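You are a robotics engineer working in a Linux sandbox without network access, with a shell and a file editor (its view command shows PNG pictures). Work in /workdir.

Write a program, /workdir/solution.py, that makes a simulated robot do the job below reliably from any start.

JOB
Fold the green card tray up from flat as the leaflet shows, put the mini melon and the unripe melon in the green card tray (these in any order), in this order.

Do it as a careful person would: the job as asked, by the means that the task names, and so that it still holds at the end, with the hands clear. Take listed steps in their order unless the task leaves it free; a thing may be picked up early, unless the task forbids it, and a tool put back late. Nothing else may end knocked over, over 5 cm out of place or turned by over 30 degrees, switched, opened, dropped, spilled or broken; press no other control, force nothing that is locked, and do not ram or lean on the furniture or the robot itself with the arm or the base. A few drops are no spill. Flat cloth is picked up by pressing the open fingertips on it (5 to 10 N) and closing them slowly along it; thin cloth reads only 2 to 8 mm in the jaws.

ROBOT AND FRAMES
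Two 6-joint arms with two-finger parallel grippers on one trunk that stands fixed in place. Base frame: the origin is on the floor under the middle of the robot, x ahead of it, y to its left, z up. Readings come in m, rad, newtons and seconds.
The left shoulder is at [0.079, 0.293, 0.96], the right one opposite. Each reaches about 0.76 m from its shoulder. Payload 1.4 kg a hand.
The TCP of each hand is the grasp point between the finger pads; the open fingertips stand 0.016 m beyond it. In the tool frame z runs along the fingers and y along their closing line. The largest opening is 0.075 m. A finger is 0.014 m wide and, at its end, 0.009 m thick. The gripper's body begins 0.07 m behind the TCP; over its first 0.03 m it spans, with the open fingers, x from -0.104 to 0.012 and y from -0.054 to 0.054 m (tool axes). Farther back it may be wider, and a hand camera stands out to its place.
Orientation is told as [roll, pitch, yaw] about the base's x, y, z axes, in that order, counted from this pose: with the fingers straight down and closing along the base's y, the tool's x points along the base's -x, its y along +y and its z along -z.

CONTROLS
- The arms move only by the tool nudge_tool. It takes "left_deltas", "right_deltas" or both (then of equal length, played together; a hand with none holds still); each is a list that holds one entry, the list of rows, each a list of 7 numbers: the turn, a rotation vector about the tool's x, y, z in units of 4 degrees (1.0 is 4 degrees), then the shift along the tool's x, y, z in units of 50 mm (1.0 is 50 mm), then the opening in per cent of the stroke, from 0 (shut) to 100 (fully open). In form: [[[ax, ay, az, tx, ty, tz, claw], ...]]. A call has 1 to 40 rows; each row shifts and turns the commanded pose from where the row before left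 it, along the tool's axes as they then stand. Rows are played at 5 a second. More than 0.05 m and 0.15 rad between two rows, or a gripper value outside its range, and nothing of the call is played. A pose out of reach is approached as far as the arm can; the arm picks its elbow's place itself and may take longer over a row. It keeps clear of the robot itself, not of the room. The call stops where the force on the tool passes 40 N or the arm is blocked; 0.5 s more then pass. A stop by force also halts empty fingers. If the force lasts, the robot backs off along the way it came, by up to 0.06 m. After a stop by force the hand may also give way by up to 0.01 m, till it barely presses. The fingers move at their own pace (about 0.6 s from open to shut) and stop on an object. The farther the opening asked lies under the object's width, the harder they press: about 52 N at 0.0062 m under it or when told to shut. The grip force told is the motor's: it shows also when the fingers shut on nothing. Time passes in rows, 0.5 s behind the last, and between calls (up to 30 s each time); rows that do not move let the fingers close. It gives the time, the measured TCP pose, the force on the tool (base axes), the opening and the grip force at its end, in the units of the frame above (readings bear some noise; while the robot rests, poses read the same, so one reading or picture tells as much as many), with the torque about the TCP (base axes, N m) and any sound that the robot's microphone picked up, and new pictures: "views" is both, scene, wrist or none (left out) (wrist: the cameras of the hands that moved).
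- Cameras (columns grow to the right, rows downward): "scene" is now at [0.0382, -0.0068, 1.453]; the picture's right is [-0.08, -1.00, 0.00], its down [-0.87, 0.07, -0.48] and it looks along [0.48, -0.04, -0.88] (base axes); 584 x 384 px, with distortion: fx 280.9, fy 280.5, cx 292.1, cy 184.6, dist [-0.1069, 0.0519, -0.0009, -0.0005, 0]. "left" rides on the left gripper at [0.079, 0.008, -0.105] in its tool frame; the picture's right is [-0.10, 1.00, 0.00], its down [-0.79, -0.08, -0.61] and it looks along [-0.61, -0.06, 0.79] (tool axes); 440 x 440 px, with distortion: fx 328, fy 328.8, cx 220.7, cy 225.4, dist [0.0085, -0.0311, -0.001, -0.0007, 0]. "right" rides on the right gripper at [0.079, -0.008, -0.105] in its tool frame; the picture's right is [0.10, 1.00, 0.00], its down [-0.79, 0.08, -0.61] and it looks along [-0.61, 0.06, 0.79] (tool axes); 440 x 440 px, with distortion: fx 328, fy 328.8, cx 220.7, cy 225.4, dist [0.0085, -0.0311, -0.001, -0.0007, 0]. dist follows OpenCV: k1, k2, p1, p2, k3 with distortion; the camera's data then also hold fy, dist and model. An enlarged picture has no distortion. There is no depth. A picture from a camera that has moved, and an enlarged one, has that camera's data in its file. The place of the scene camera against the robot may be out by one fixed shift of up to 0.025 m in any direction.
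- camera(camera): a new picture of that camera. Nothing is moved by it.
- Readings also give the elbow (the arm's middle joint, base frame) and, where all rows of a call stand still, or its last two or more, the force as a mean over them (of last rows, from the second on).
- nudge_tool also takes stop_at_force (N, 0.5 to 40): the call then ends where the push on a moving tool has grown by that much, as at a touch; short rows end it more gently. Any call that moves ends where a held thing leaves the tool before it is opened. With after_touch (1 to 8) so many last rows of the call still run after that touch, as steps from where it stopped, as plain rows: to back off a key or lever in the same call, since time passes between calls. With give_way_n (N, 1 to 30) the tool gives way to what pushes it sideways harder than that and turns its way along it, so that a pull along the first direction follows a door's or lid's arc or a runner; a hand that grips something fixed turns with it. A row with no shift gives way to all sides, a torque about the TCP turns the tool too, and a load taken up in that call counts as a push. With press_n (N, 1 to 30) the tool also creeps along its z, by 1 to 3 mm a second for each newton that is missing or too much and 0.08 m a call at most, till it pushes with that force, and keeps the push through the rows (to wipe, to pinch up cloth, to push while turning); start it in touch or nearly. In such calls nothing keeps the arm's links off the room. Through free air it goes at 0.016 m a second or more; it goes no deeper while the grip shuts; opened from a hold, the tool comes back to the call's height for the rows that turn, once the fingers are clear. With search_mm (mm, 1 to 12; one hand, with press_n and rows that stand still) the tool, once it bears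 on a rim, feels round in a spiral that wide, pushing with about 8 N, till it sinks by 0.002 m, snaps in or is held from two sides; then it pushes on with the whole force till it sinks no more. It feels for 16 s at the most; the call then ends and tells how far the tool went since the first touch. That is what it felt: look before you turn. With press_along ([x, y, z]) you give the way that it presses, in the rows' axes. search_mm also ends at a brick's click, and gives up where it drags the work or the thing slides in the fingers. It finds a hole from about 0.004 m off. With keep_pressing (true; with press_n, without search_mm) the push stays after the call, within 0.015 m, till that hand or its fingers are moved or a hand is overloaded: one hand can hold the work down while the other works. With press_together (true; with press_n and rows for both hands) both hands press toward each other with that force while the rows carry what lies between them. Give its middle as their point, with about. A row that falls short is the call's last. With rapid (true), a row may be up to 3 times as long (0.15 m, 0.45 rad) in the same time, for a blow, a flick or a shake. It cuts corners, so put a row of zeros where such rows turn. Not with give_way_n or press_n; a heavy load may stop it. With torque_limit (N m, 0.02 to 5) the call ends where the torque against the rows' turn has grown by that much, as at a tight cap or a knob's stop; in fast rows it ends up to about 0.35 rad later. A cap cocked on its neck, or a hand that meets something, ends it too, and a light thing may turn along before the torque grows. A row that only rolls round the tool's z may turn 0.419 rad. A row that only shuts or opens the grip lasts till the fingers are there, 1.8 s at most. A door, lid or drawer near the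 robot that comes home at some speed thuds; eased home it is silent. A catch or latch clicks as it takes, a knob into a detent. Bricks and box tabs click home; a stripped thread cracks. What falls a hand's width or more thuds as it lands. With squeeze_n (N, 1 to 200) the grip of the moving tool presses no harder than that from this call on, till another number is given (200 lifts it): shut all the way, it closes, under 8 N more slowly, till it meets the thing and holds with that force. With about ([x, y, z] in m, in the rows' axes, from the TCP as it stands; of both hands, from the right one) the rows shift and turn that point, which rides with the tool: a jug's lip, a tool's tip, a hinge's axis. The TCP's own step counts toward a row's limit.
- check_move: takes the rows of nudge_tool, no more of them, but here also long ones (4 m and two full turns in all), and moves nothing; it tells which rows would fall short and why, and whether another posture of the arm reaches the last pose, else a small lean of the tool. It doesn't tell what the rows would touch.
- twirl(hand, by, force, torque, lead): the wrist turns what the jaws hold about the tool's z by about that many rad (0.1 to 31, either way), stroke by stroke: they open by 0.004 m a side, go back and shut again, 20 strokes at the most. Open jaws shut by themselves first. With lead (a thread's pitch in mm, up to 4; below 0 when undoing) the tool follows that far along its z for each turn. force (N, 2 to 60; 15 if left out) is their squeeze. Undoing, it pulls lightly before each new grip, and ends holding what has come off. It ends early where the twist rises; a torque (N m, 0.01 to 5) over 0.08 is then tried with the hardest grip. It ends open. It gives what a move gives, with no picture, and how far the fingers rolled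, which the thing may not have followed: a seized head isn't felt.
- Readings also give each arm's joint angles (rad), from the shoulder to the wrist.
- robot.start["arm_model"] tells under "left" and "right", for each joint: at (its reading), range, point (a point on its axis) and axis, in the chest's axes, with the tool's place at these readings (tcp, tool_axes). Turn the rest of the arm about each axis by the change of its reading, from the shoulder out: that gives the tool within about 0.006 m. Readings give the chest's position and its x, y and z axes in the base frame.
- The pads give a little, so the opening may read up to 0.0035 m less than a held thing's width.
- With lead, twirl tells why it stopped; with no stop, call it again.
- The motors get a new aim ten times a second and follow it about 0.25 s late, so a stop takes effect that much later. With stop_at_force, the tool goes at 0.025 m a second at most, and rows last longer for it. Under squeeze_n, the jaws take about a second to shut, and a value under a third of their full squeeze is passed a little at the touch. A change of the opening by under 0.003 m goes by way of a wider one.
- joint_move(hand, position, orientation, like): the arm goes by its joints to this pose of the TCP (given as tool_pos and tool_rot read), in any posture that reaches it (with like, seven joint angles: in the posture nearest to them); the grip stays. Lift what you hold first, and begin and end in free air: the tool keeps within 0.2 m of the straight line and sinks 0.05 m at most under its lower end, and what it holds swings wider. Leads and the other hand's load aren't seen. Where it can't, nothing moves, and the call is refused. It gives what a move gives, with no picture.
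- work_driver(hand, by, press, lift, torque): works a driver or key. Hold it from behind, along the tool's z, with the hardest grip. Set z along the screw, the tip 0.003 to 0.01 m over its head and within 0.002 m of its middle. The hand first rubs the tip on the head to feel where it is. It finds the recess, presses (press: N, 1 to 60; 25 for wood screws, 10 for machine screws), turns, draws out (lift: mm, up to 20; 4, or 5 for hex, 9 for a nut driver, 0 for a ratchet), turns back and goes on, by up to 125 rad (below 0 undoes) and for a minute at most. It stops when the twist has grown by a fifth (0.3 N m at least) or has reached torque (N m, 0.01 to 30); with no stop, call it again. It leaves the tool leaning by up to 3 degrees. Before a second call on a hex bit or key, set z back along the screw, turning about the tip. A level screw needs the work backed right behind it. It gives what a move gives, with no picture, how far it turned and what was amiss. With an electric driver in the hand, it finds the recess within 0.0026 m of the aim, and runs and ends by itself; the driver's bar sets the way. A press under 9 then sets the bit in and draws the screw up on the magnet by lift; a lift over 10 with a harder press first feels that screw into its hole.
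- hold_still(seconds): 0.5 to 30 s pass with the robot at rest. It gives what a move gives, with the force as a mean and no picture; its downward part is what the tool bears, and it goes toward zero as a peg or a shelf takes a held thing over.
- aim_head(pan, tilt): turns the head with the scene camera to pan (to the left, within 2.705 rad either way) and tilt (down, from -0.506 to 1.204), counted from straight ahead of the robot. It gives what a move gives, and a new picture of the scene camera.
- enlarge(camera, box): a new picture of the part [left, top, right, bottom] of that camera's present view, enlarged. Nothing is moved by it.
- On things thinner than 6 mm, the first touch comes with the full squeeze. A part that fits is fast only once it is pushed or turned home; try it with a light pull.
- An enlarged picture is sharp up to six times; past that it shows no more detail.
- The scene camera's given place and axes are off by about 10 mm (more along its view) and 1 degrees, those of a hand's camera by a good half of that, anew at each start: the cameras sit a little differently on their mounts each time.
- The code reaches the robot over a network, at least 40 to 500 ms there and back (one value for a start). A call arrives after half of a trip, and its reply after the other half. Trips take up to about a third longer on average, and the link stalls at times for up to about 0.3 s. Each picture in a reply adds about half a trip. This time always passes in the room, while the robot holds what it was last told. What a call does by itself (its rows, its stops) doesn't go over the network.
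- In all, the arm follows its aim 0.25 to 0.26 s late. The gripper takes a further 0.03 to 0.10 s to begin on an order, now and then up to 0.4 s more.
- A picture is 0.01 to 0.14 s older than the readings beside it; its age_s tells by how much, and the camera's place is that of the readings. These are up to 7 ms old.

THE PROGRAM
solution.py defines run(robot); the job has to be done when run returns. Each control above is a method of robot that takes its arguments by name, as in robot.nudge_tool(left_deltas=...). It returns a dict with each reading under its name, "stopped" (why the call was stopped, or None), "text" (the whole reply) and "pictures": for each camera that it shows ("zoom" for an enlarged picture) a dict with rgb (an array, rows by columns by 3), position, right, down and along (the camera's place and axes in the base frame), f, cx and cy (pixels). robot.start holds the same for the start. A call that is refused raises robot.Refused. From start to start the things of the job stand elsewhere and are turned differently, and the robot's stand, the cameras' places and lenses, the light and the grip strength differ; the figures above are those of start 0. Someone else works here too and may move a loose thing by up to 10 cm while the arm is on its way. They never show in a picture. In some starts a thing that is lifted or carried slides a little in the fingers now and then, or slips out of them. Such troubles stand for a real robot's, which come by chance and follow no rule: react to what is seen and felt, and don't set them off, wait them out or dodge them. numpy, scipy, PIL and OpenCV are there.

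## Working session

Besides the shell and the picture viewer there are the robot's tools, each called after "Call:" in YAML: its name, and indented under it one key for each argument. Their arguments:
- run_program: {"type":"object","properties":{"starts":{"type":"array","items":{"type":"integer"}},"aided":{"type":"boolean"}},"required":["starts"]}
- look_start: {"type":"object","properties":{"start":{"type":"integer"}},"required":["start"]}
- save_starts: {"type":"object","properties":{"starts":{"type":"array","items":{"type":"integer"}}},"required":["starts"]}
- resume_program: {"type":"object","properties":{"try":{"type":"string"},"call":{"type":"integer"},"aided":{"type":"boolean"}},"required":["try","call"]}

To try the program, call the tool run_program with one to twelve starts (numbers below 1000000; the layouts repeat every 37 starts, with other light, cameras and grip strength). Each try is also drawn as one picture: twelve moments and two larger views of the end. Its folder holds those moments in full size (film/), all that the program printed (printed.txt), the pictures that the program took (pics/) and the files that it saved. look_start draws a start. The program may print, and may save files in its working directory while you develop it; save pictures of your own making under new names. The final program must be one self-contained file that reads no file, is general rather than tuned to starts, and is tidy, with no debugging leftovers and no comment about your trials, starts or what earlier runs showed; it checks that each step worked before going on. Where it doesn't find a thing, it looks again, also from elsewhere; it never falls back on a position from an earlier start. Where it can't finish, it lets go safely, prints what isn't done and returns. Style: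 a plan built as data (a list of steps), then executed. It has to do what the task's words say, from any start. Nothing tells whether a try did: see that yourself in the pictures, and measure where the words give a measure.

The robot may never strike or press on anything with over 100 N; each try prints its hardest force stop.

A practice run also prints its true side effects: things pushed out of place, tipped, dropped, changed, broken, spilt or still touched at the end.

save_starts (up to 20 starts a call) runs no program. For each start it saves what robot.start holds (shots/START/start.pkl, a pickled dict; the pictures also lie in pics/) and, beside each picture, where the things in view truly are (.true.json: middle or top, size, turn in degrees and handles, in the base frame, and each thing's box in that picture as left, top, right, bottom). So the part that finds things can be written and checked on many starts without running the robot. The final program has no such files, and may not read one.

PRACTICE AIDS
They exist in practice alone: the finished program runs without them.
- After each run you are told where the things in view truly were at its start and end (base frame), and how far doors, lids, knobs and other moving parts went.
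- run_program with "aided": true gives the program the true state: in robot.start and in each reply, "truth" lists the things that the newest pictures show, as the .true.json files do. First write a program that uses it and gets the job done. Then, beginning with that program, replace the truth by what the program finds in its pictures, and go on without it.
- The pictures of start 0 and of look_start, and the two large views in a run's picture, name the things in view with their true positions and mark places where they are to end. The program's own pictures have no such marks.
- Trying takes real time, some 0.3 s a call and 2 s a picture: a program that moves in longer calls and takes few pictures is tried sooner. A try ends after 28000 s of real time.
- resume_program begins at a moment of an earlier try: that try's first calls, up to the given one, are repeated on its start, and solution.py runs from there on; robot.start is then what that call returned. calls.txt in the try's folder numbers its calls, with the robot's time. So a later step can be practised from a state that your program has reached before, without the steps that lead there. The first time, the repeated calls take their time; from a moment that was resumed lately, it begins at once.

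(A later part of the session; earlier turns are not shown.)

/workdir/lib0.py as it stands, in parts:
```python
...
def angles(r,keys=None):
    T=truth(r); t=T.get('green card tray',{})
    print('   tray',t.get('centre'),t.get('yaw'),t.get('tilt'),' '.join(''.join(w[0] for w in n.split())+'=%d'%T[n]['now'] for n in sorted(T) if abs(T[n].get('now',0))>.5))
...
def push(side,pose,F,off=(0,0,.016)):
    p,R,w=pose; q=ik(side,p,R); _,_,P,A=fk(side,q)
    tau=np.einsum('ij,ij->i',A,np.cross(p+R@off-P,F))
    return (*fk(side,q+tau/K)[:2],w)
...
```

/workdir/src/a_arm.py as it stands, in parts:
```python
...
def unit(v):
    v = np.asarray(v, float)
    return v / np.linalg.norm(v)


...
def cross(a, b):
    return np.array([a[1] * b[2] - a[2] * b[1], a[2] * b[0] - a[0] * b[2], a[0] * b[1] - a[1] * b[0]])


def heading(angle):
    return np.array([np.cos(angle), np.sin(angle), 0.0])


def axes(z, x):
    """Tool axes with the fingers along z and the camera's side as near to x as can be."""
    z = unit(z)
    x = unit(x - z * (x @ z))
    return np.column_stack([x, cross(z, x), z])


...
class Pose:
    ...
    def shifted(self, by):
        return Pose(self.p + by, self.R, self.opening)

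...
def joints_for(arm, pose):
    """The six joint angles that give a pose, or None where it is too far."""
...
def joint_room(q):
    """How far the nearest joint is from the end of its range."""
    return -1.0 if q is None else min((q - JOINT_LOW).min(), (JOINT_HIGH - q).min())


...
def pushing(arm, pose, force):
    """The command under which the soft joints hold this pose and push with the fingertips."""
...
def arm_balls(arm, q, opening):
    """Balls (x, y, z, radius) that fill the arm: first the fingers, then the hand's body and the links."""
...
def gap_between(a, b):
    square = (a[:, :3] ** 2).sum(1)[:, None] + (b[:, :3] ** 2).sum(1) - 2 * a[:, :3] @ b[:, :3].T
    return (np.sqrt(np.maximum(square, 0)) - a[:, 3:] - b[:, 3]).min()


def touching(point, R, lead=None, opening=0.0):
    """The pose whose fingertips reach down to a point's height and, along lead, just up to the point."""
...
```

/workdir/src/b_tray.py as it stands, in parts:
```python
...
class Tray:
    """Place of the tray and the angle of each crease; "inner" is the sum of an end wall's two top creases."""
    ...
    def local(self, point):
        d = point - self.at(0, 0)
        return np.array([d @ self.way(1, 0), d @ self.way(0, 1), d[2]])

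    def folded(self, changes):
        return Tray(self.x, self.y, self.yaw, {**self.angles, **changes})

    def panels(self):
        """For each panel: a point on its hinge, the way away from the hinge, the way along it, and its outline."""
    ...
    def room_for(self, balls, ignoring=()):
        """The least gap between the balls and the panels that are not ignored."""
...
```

View /workdir/v/a.png

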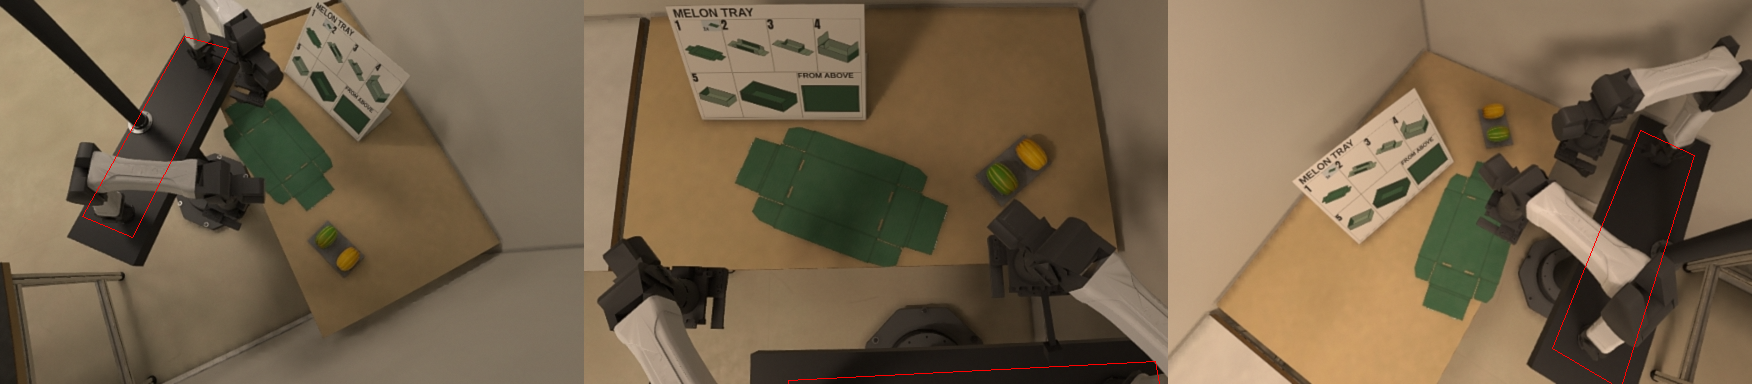

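```bash
cd /workdir; cat > src/d_plan.py <<'E'
# ------------------------------------------------------------------ strokes, and postures for them

ARM_GAP = 0.036  # by the balls; any nearer and the robot holds its arms apart
SHOULDER_PLATE = np.array([[-0.2, -0.45, 0.84], [0.165, 0.45, 0.895]])
TRAVEL_HEIGHT = 0.16


@dataclass
class Waypoint:
    """Where the fingertips meet the card, the way they lead, their push on it and their opening."""
    point: np.ndarray
    lead: np.ndarray
    force: np.ndarray
    opening: float = 0.0

    def pose(self, R):
        return touching(self.point, R, self.lead, self.opening)


@dataclass
class Stroke:
    """One push on a panel. path(place) gives its waypoints; the other lists hold (choice, cost)."""
    path: object
    places: list
    outward: np.ndarray
    back_leans: list
    side_leans: list
    rolls: list
    trays: list
    touches: tuple

    def options(self):
        along = cross(UP, self.outward)
        for (place, c0), (back, c1), (side, c2), (roll, c3) in product(self.places, self.back_leans, self.side_leans, self.rolls):
            x = self.outward * np.cos(np.radians(roll)) + along * np.sin(np.radians(roll))
            yield place, axes(-UP - back * self.outward - side * along, x), c0 + c1 + c2 + c3


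@dataclass
class Posture:
    """A way for one arm to do a stroke, or to hold the tray."""
    cost: float
    R: np.ndarray
    path: list
    balls: np.ndarray


def both_ways(choices):
    return sorted({(s * value, cost) for value, cost in choices for s in SIDES})


def smooth_step(value, start, end):
    return float(np.clip((value - start) / (end - start), 0, 1))


def edge_lift(tray, crease):
    """The first lift of a flat panel: the fingertips press against its cut edge and carry it up by friction."""
    kind, side = crease
    wall = kind == "wall"
    outward = tray.way(0, side) if wall else tray.way(side, 0)
    hinge = tray.at(0, 0) + outward * (HALF_WIDTH if wall else HALF_LENGTH)
    length, press, lift = (WALL, 8.5, 4.0) if wall else (OUTER + STRIP + INNER, 6.0, 2.0)

    def path(place):
        start = hinge + place * cross(UP, outward)
        return [Waypoint(start + length * (outward * np.cos(a) + UP * np.sin(a)), -outward,
                         outward * -press + UP * lift * smooth_step(a, 0, 0.15))
                for a in np.radians(np.linspace(0, 21 if wall else 16, 15))]

    places = both_ways([(0, 0), (0.04, 0), (0.08, 0)] if wall else [(0, 0)])
    return Stroke(path, places, outward, [(-0.03, 0), (-0.13, 1.0)], both_ways([(0, 0), (0.13, 0.2), (0.26, 0.6)]),
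                  [(90, 0), (180, 0), (270, 0)], [tray], (crease,) if wall else (("inner", side), ("outer", side)))


def wall_fold(tray, side):
    """A long wall is pushed up and on over, nearly onto the floor."""
    outward, first = tray.way(0, side), tray.angles["wall", side]

    def path(place):
        hinge, points = tray.at(0, side * HALF_WIDTH) + place * cross(UP, outward), []
        for a in np.linspace(first, np.radians(147), 34):
            if a < np.pi / 2:
                out, height = WALL * np.cos(a) + CARD / 2 * np.sin(a), max(0.0, WALL * np.sin(a) - 0.014)
            else:
                radius = WALL - 0.0155
                out, height = radius * np.cos(a) + CARD / 2 * np.sin(a), radius * np.sin(a) + CARD / 2 * (1 - np.cos(a))
            edgewise, across = np.interp(a, [0.6, 1.2], [7, 0]), np.interp(a - first, [0, 0.3], [0, 7])
            force = (outward * -(edgewise * np.cos(a) + across * np.sin(a)) + UP * (across * np.cos(a) - edgewise * np.sin(a)))
            points.append(Waypoint(hinge + outward * out + UP * height, -outward, force))
        return points

    return Stroke(path, both_ways([(0, 0), (0.035, 0), (0.07, 0), (0.1, 0.2)]), outward,
                  [(0.08, 0), (-0.05, 0.4), (-0.18, 1.2)], both_ways([(0, 0), (0.2, 0.1), (0.4, 0.5)]),
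                  [(90, 0), (120, 0.1), (150, 0.1), (180, 0), (210, 0.1), (240, 0.1), (270, 0)],
                  [tray, tray.folded({("wall", side): np.pi / 2})], (("wall", side), ("ear", -1, side), ("ear", 1, side)))


def ear_turn(tray, end, side):
    """The fingertips go round an ear's hinge, just under its top edge, and bring the ear in past square."""
    crease = "ear", end, side
    first = tray.angles[crease]

    def path(radius):
        points = []
        for a in np.linspace(first, np.radians(150), 26):
            hinge, away, rising, _ = tray.folded({crease: a}).panels()[crease]
            lead = unit(cross(UP, away) * -end * side)
            points.append(Waypoint(hinge + away * radius + rising * 0.046 - lead * CARD / 2, lead,
                                   lead * np.interp(a - first, [0, 0.4], [0, 3.5])))
        return points

    leans = both_ways([(0, 0), (0.17, 0.2), (0.34, 0.8)])
    rolls = [(roll, 0.8 * max(0.0, np.cos(np.radians(roll + 50 * end * side)) + 0.3)) for roll in range(0, 360, 30)]
    return Stroke(path, [(0.036, 0)], tray.way(end, 0), leans, leans, rolls,
                  [tray], (crease, ("wall", side)))


def flap_raise(tray, end):
    """An end flap is pushed up by its free edge until the outer wall stands against the ears."""
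    outward, hinge = tray.way(end, 0), tray.at(end * HALF_LENGTH, 0)
    first = np.array([tray.angles["outer", end], tray.angles["inner", end]])
    last = np.array([np.radians(92), max(first[1], np.radians(35))])

    def path(place):
        points = []
        for t in np.linspace(0, 1, 26):
            outer, inner = first + t * (last - first)
            start, rising, _, _ = tray.folded({("outer", end): outer, ("inner", end): inner}).panels()["inner", end]
            edge = start + INNER * rising
            out, height = (edge - hinge) @ outward, edge[2] - TABLE - 0.017
            if rising @ outward < 0:
                out -= 0.017 * (rising @ outward) / rising[2]
            points.append(Waypoint(hinge + outward * (out + CARD / 2) + UP * max(height, 0.0) + place * cross(UP, outward),
                                   -outward, outward * -np.interp(t, [0, 0.15, 0.6], [2, 4.5, 2.5])))
        return points

    return Stroke(path, [(0, 0)], outward, [(0.08, 0), (-0.05, 0.4), (-0.18, 1.2)], both_ways([(0, 0), (0.2, 0.1), (0.4, 0.5)]),
                  [(90, 0), (120, 0.1), (150, 0.1), (180, 0), (210, 0.1), (240, 0.1), (270, 0)],
                  [tray, tray.folded({("outer", end): last[0], ("inner", end): last[1]})],
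                  (("outer", end), ("strip", end), ("inner", end)))


def flap_roll(tray, end):
    """With open jaws: one finger rolls the inner wall over the ears and down, the other backs the outer wall."""
    outward, hinge = tray.way(end, 0), tray.at(end * HALF_LENGTH, 0)
    outer_first, inner_first = tray.angles["outer", end], tray.angles["inner", end]
    inner_middle = max(inner_first, np.radians(35))
    course = np.vstack([np.linspace((outer_first, inner_first), (np.radians(92), inner_middle), 8, endpoint=False),
                        np.linspace((np.radians(92), inner_middle), (np.pi / 2, np.pi), 30)])

    def path(place):
        points = []
        for outer, inner in course:
            start, rising, _, _ = tray.folded({("outer", end): outer, ("inner", end): inner}).panels()["inner", end]
            slope = outer + inner
            face = outward * np.sin(slope) - UP * np.cos(slope)
            if slope < np.pi / 2:
                point = start + rising * INNER + face * CARD / 2 - UP * 0.016
            else:
                point = start + rising * (INNER - 0.016) + face * CARD / 2
            if slope > np.pi:
                point = point - rising * FINGER_THICKNESS - outward * FINGER_THICKNESS
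            inside = (point - hinge) @ outward + FINGER_THICKNESS
            closing = smooth_step(slope, np.radians(192), np.radians(215))
            opening = FULL_OPENING + closing * (CARD / 2 - inside - FULL_OPENING)
            points.append(Waypoint(point + place * cross(UP, outward), -outward,
                                   -face * np.interp(slope, [outer_first + inner_first, 2.0, 3.3, 3.8], [0, 3, 5, 0]), opening))
        return points

    return Stroke(path, [(0, 0)], outward, [(0, 0), (-0.1, 0.6), (0.1, 0.6)], both_ways([(0, 0), (0.17, 0.1), (0.34, 0.5)]),
                  [(90, 0), (270, 0)], [tray.folded({("outer", end): np.pi / 2, ("inner", end): np.pi})],
                  (("outer", end), ("strip", end), ("inner", end), ("ear", end, -1), ("ear", end, 1)))


def room_in_scene(balls, obstacles):
    """The least gap of an arm to the table, the robot's shoulder plate and the things that stand about."""
    body = balls[FINGER_BALL_COUNT:]
    hand = balls[:-17]
    plate = np.linalg.norm(hand[:, :3] - np.clip(hand[:, :3], *SHOULDER_PLATE), axis=1) - hand[:, 3] - 0.015
    return min((body[:, 2] - body[:, 3]).min() - TABLE, plate.min(), *(thing.room_for(balls) for thing in obstacles))


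def posture_for(arm, R, path, cost, trays, touches, obstacles):
    """Tries a path with these tool axes; gives its posture with the cost of tight spots added, or None."""
    keys = [path[i] for i in np.unique(np.linspace(0, len(path) - 1, 6).round().astype(int))]
    rooms, balls = [], []
    for key in keys:
        pose = key.pose(R)
        q = joints_for(arm, pose)
        rooms.append(joint_room(q))
        if rooms[-1] < 0.04:
            return None
        balls.append(arm_balls(arm, q, key.opening))
    for key in (keys[0], keys[-1]):
        above = key.pose(R).shifted(UP * (TABLE + TRAVEL_HEIGHT - key.point[2]))
        rooms += [joint_room(joints_for(arm, pose)) for pose in (above, pushing(arm, key.pose(R), key.force))]
    clear = min(room_in_scene(b, obstacles) for b in balls)
    balls = np.vstack(balls)
    card = min(tray.room_for(balls, ("floor", *touches)) for tray in trays)
    if min(rooms) < 0.02 or clear < 0.008 or card < -0.004:
        return None
    cost += 4 * max(0.0, 0.25 - min(rooms)) + 50 * max(0.0, 0.03 - clear) + 100 * max(0.0, 0.002 - card)
    return Posture(cost, R, path, balls)


def stroke_postures(arm, stroke, obstacles, most=40):
    paths = {place: stroke.path(place) for place, _ in stroke.places}
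    found = []
    for place, R, cost in sorted(stroke.options(), key=lambda option: option[2]):
        posture = posture_for(arm, R, paths[place], cost, stroke.trays, stroke.touches, obstacles)
        if posture:
            found.append(posture)
    return sorted(found, key=lambda posture: posture.cost)


def hold_postures(arm, spots, toward, trays, obstacles):
    """Postures that press on the tray's floor, best those that point a little toward the other hand's push."""
    along, found = cross(UP, toward), []
    for spot, (ahead, c0), (aside, c1), roll in product(spots, [(0.25, 0), (0.1, 0.2), (-0.1, 0.8)],
                                                        both_ways([(0, 0), (0.17, 0.3), (0.34, 1.0)]), range(0, 360, 30)):
        R = axes(-UP + ahead * toward + aside * along, heading(trays[0].yaw + np.radians(roll)))
        posture = posture_for(arm, R, [Waypoint(spot, None, np.zeros(3))], c0 + c1, trays, (), obstacles)
        if posture:
            found.append(posture)
    return sorted(found, key=lambda posture: posture.cost)


def best_beside(hold, postures):
    """The cheapest of the postures beside a holding arm, and its cost with the twist that it puts on the tray."""
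    best, least = None, np.inf
    for posture in postures:
        if posture.cost >= least:
            break
        twist = max(abs(cross(way.point - hold.path[0].point, way.force)[2]) for way in posture.path[::3])
        cost = posture.cost + 2 * twist ** 2
        if cost < least:
            gap = gap_between(hold.balls, posture.balls)
            cost += 30 * max(0.0, 0.055 - gap)
            if gap >= ARM_GAP and cost < least:
                best, least = posture, cost
    return best, least


def plan_hold(strokes, spots, toward, obstacles, workers=ARMS):
    """The working arm, and the other arm's hold under which it does all the strokes best: (cost, arm, hold)."""
    best = np.inf, None, None
    for arm in workers:
        options = [stroke_postures(arm, stroke, obstacles) for stroke in strokes]
        if all(options):
            floor = sum(postures[0].cost for postures in options)
            for hold in hold_postures(OTHER[arm], spots, toward, [t for s in strokes for t in s.trays], obstacles):
                if hold.cost + floor >= best[0]:
                    break
                cost = hold.cost + sum(best_beside(hold, postures)[1] for postures in options)
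                if cost < best[0]:
                    best = cost, arm, hold
    return best


E
cat > t.py <<'E'
import time
for f in 'a_arm b_tray d_plan'.split(): exec(open(f'src/{f}.py').read())
np.set_printoptions(precision=3,suppress=True)
T=Tray(.41,.066,np.radians(-60))
def show(T,name,strokes,spots,toward):
    t=time.time(); c,arm,h=plan_hold(strokes,spots,toward,[])
    print(name,round(c,2),arm,round(time.time()-t,1),'s')
    if arm:
        L=lambda R:(np.array([R[:,2]@T.way(1,0),R[:,2]@T.way(0,1)]),round(np.degrees(np.arctan2(R[:,0]@T.way(0,1),R[:,0]@T.way(1,0)))))
        print('   hold',T.local(h.path[0].point),*L(h.R),round(h.cost,2))
        for s in strokes:
            p,c=best_beside(h,stroke_postures(arm,s,[])); print('   ',T.local(p.path[0].point),*L(p.R),round(p.cost,2),round(c,2),round(gap_between(h.balls,p.balls),3))
for s in SIDES:
    show(T,('wall',s),[edge_lift(T,('wall',s)),wall_fold(T.folded({('wall',s):.17}),s)],[T.at(u,-s*v,CARD) for u in (-.09,-.05,.05,.09) for v in(.02,)],T.way(0,s))
    T=T.folded({('wall',s):1.5})
for e in SIDES:
    T2=T.folded({('ear',e,-1):1.55,('ear',e,1):1.55})
    sp=[T.at(-e*u,0,CARD) for u in (0,.04,.08)]
    show(T,('ears',e),[ear_turn(T,e,-1),ear_turn(T.folded({('ear',e,-1):1.55}),e,1)],sp,T.way(e,0))
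    show(T,('end',e),[edge_lift(T2,('outer',e)),flap_raise(T2.folded({('outer',e):.15,('inner',e):.2}),e),flap_roll(T2.folded({('outer',e):.95,('inner',e):.35}),e)],sp,T.way(e,0))
E
python3 t.py
```

```text
('wall', -1) 2.0 right 10.8 s
   hold [0.05  0.02  0.003] [ 0.313 -0.23 ] -121 1.0
    [ 0.04  -0.132  0.   ] [ 0.   -0.03] 180 0.0 0.01 0.068
    [ 0.1   -0.132  0.   ] [-0.196  0.078] -179 0.3 0.98 0.048
('wall', 1) 2.6 left 9.3 s
   hold [ 0.05  -0.02   0.003] [0.    0.243] -151 0.0
    [0.    0.132 0.   ] [0.252 0.029] -90 0.6 1.0 0.054
    [0.    0.132 0.   ] [ 0.37  -0.074] -64 0.6 1.6 0.037
('ears', -1) 1.71 left 4.0 s
   hold [0.04  0.    0.003] [-0.239  0.163] -120 0.3
    [-0.156 -0.074  0.047] [-0.    -0.168] -59 0.2 0.65 0.061
    [-0.156  0.074  0.047] [ 0.168 -0.   ] -31 0.3 0.75 0.07
('end', -1) 0.9 left 1.2 s
   hold [0.04  0.    0.003] [-0.239  0.163] -148 0.3
    [-0.253 -0.     0.   ] [-0.03  -0.129] -90 0.5 0.5 0.192
    [-0.25  -0.     0.016] [ 0.08 -0.  ] -60 0.1 0.1 0.082
    [-0.18 -0.    0.1 ] [0. 0.] -90 0.0 0.0 0.061
('ears', 1) 2.59 right 5.0 s
   hold [-0.08   0.     0.003] [0.239 0.163] -88 0.3
    [ 0.156 -0.074  0.047] [0. 0.] 180 0.1 0.79 0.067
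    [0.156 0.074 0.047] [0.    0.322] 180 0.8 1.49 0.058
('end', 1) 1.1 right 1.7 s
   hold [-0.08   0.     0.003] [ 0.243 -0.   ] -148 0.0
    [ 0.253 -0.     0.   ] [0.03  0.129] 180 0.4 0.4 0.147
    [ 0.25  -0.     0.016] [-0.078  0.196] -179 0.1 0.1 0.06
    [ 0.18 -0.    0.1 ] [0.    0.322] -90 0.5 0.6 0.052
```

```bash
cd /workdir; ls; cat mk.sh; wc -l src/*.py lib0.py
```

```text
body.py
crop.py
e1.py
e2.py
e3.py
e4.py
geo.py
lib0.py
mk.sh
mont.py
pics
runs
shots
solution.py
src
start0
t.py
tab.py
v
#!/bin/bash
cat lib0.py "$@" > solution.py
  179 src/a_arm.py
   71 src/b_tray.py
  259 src/d_plan.py
  137 lib0.py
  646 total
```

```bash
cd /workdir; cat src/a_arm.py src/b_tray.py
```

```text
"""Folds a roll-end card tray up from its flat blank and puts two melons into it."""
from dataclasses import dataclass, field
from itertools import product

import cv2
import numpy as np
from scipy.spatial.transform import Rotation

# ------------------------------------------------------------------ geometry

UP = np.array([0.0, 0.0, 1.0])
TOOL_DOWN = np.diag([-1.0, 1.0, -1.0])
TABLE = 0.740


class StepFailed(Exception):
    """A step could not be carried out."""


def unit(v):
    v = np.asarray(v, float)
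    return v / np.linalg.norm(v)


def turn(vector):
    """Rotation matrix of a rotation vector."""
    return cv2.Rodrigues(np.asarray(vector, float))[0]


def turn_vector(matrix):
    return Rotation.from_matrix(matrix).as_rotvec()


def cross(a, b):
    return np.array([a[1] * b[2] - a[2] * b[1], a[2] * b[0] - a[0] * b[2], a[0] * b[1] - a[1] * b[0]])


def heading(angle):
    return np.array([np.cos(angle), np.sin(angle), 0.0])


def axes(z, x):
    """Tool axes with the fingers along z and the camera's side as near to x as can be."""
    z = unit(z)
    x = unit(x - z * (x @ z))
    return np.column_stack([x, cross(z, x), z])


# ------------------------------------------------------------------ the arms

ARMS = ("left", "right")
OTHER = {"left": "right", "right": "left"}
MIRROR = {"left": -1, "right": 1}
ARM_BASE = {"left": np.array([0.06, 0.3, 0.96]), "right": np.array([0.06, -0.3, 0.96])}
SHOULDER, UPPER_ARM, FOREARM, WRIST, ELBOW_BEND = 0.02, 0.264, 0.2523, 0.0741, 0.24
WRIST_TO_TCP = np.array([0.0441, 0.0, 0.1662])
JOINT_LOW = np.array([-2.583, -1.536, ELBOW_BEND + 0.1, -1.536, 0.035, -2.01])
JOINT_HIGH = np.array([3.019, 2.059, 3.054, 1.536, 3.107, 2.01])
JOINT_STIFFNESS = np.array([200.0, 200.0, 200.0, 20.0, 20.0, 20.0])
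FINGERTIP = np.array([0.0, 0.0, 0.016])
FINGER_WIDTH, FINGER_THICKNESS, FULL_OPENING = 0.014, 0.009, 0.075


@dataclass
class Pose:
    """Place and axes of a hand's TCP, and the opening of its jaws."""
    p: np.ndarray
    R: np.ndarray
    opening: float = 0.0

    def shifted(self, by):
        return Pose(self.p + by, self.R, self.opening)

    def opened(self, opening):
        return Pose(self.p, self.R, opening)

    @property
    def tip(self):
        return self.p + self.R @ FINGERTIP


def joints_for(arm, pose):
    """The six joint angles that give a pose, or None where it is too far."""
    wrist = pose.p - pose.R @ WRIST_TO_TCP - ARM_BASE[arm]
    swing = np.arctan2(wrist[1], wrist[0])
    out, z = heading(swing), pose.R[:, 2]
    yaw = np.arcsin(np.clip(z[1] * out[0] - z[0] * out[1], -1, 1))
    pitch = np.arctan2(z @ out, z[2]) % (2 * np.pi)
    ahead = wrist @ out - SHOULDER - WRIST * np.sin(pitch)
    above = wrist[2] - WRIST * np.cos(pitch)
    cosine = (ahead ** 2 + above ** 2 - UPPER_ARM ** 2 - FOREARM ** 2) / (2 * UPPER_ARM * FOREARM)
    if abs(cosine) > 1:
        return None
    elbow = np.arccos(cosine)
    shoulder = np.arctan2(ahead, above) - np.arctan2(FOREARM * np.sin(elbow), UPPER_ARM + FOREARM * cosine)
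    unrolled = out * np.cos(pitch) - UP * np.sin(pitch)
    roll = np.arctan2(-unrolled @ pose.R[:, 1], unrolled @ pose.R[:, 0])
    m = MIRROR[arm]
    return np.array([m * swing, shoulder, elbow + ELBOW_BEND, pitch - shoulder - elbow - ELBOW_BEND,
                     np.pi / 2 - m * yaw, m * roll])


def joint_room(q):
    """How far the nearest joint is from the end of its range."""
    return -1.0 if q is None else min((q - JOINT_LOW).min(), (JOINT_HIGH - q).min())


def chain(arm, q, opening=0.0):
    """The pose at these joint angles, with a point on each joint's axis and the axes."""
    m = MIRROR[arm]
    out, side = heading(m * q[0]), heading(m * q[0] + np.pi / 2)

    def link(angle):
        return out * np.sin(angle) + UP * np.cos(angle)

    pitch, yaw, roll = q[1] + q[2] + q[3], m * (np.pi / 2 - q[4]), m * q[5]
    shoulder = ARM_BASE[arm] + SHOULDER * out
    elbow = shoulder + UPPER_ARM * link(q[1])
    wrist = elbow + FOREARM * link(q[1] + q[2] - ELBOW_BEND)
    centre = wrist + WRIST * link(pitch)
    unrolled, z = link(pitch + np.pi / 2), link(pitch) * np.cos(yaw) + side * np.sin(yaw)
    x = unrolled * np.cos(roll) + cross(z, unrolled) * np.sin(roll)
    R = np.column_stack([x, cross(z, x), z])
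    return (Pose(centre + R @ WRIST_TO_TCP, R, opening),
            np.array([ARM_BASE[arm], shoulder, elbow, wrist, centre, centre]),
            np.array([m * UP, side, side, side, m * unrolled, m * z]))


def pushing(arm, pose, force):
    """The command under which the soft joints hold this pose and push with the fingertips."""
    q = joints_for(arm, pose)
    if q is None:
        return pose
    _, points, directions = chain(arm, q)
    torque = (directions * np.cross(pose.tip - points, force)).sum(1)
    return chain(arm, q + torque / JOINT_STIFFNESS, pose.opening)[0]


def ball_row(start, end, radius, count):
    return np.column_stack([np.linspace(start, end, count), np.full(count, radius)])


FINGER_BALLS = np.vstack([ball_row((0, 0.0045, 0.010), (0, 0.0045, -0.012), 0.007, 3),
                          ball_row((-0.008, 0.0085, -0.025), (-0.008, 0.0135, -0.06), 0.014, 3),
                          ball_row((-0.02, 0.0075, -0.018), (-0.09, 0.0135, -0.06), 0.012, 5)])
BODY_BALLS = np.vstack([*(ball_row((-0.089, y, -0.085), (-0.003, y, -0.085), 0.017, 5) for y in (-0.039, 0, 0.039)),
                        ball_row((0.02, 0, -0.1), (0.06, 0, -0.105), 0.008, 4), [[0.083, 0, -0.11, 0.02]],
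                        ball_row((-0.044, 0, -0.11), (-0.044, 0, -0.166), 0.036, 3)])
FINGER_BALL_COUNT = 2 * len(FINGER_BALLS)


def arm_balls(arm, q, opening):
    """Balls (x, y, z, radius) that fill the arm: first the fingers, then the hand's body and the links."""
    pose, points, directions = chain(arm, q)
    finger = FINGER_BALLS + [0, opening / 2, 0, 0]
    hand = np.vstack([finger, finger * [1, -1, 1, 1], BODY_BALLS])
    hand[:, :3] = pose.p + hand[:, :3] @ pose.R.T
    _, shoulder, elbow, wrist, centre, _ = points
    along = unit(wrist - elbow)
    knee = elbow + 0.06 * (along * np.sin(ELBOW_BEND) + cross(along, directions[1]) * np.cos(ELBOW_BEND))
    return np.vstack([hand, ball_row(centre, centre - 0.045 * MIRROR[arm] * directions[4], 0.036, 2),
                      ball_row(centre, wrist, 0.04, 3), ball_row(wrist, knee, 0.036, 8),
                      ball_row(knee, elbow, 0.045, 2), ball_row(elbow, shoulder, 0.04, 7)])


def gap_between(a, b):
    square = (a[:, :3] ** 2).sum(1)[:, None] + (b[:, :3] ** 2).sum(1) - 2 * a[:, :3] @ b[:, :3].T
    return (np.sqrt(np.maximum(square, 0)) - a[:, 3:] - b[:, 3]).min()


def touching(point, R, lead=None, opening=0.0):
    """The pose whose fingertips reach down to a point's height and, along lead, just up to the point."""
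    half = np.array([FINGER_WIDTH / 2, opening / 2 + FINGER_THICKNESS])
    p = point - R @ FINGERTIP + UP * (np.abs(R[2, :2]) @ half)
    if lead is not None:
        p = p - lead * (np.abs(lead @ R[:, :2]) @ half)
    return Pose(p, R, opening)


# ------------------------------------------------------------------ the tray
# Tray axes: u along its length, v across, h up. A side is -1 or +1 along u (an end) or v (a long wall).

CARD = 0.003
SIDES = (-1, 1)
HALF_LENGTH, HALF_WIDTH, EAR_HINGE = 0.1233, 0.069, 0.120
WALL, OUTER, STRIP, INNER = 0.0634, 0.063, 0.0068, 0.0595
EAR_OUTLINE = np.array([(0, 0.0025), (0.062, 0.0025), (0.062, 0.050), (0.038, 0.062), (0, 0.062)])
KEPT_SHARE = 0.6  # of the angle to which a crease is held for a while
CREASES = ([("wall", s) for s in SIDES] + [("ear", e, s) for e in SIDES for s in SIDES]
           + [(name, e) for name in ("outer", "inner") for e in SIDES])


def rectangle(length, half_width):
    return np.array([(0, -half_width), (length, -half_width), (length, half_width), (0, half_width)])


@dataclass
class Tray:
    """Place of the tray and the angle of each crease; "inner" is the sum of an end wall's two top creases."""
    x: float
    y: float
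    yaw: float
    angles: dict = field(default_factory=lambda: dict.fromkeys(CREASES, 0.0))

    def way(self, u, v, h=0.0):
        c, s = np.cos(self.yaw), np.sin(self.yaw)
        return np.array([c * u - s * v, s * u + c * v, h])

    def at(self, u, v, h=0.0):
        return self.way(u, v, h) + [self.x, self.y, TABLE]

    def local(self, point):
        d = point - self.at(0, 0)
        return np.array([d @ self.way(1, 0), d @ self.way(0, 1), d[2]])

    def folded(self, changes):
        return Tray(self.x, self.y, self.yaw, {**self.angles, **changes})

    def panels(self):
        """For each panel: a point on its hinge, the way away from the hinge, the way along it, and its outline."""
        found = {"floor": (self.at(-HALF_LENGTH, 0, CARD / 2), self.way(1, 0), self.way(0, 1),
                           rectangle(2 * HALF_LENGTH, HALF_WIDTH))}
        for s in SIDES:
            angle = self.angles["wall", s]
            rising, inward = self.way(0, s * np.cos(angle), np.sin(angle)), self.way(0, -s * np.sin(angle), np.cos(angle))
            hinge = self.at(0, s * HALF_WIDTH, CARD / 2)
            found["wall", s] = hinge, rising, self.way(1, 0), rectangle(WALL, EAR_HINGE)
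            for e in SIDES:
                angle = self.angles["ear", e, s]
                found["ear", e, s] = (hinge + self.way(e * EAR_HINGE, 0),
                                      self.way(e, 0) * np.cos(angle) + inward * np.sin(angle), rising, EAR_OUTLINE)
        for e in SIDES:
            hinge, angle = self.at(e * HALF_LENGTH, 0, CARD / 2), self.angles["outer", e]
            for name, length, half in (("outer", OUTER, 0.0705), ("strip", STRIP, 0.0645), ("inner", INNER, 0.0645)):
                rising = self.way(e * np.cos(angle), 0, np.sin(angle))
                found[name, e] = hinge, rising, self.way(0, 1), rectangle(length, half)
                hinge, angle = hinge + length * rising, angle + self.angles["inner", e] / 2
        return found

    def room_for(self, balls, ignoring=()):
        """The least gap between the balls and the panels that are not ignored."""
        least = 1.0
        for name, (hinge, rising, along, outline) in self.panels().items():
            if name not in ignoring:
                local = (balls[:, :3] - hinge) @ np.column_stack([rising, along, cross(rising, along)])
                local[:, :2] -= np.clip(local[:, :2], outline.min(0), outline.max(0))
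                least = min(least, (np.linalg.norm(local, axis=1) - balls[:, 3]).min() - CARD / 2)
        return least
```

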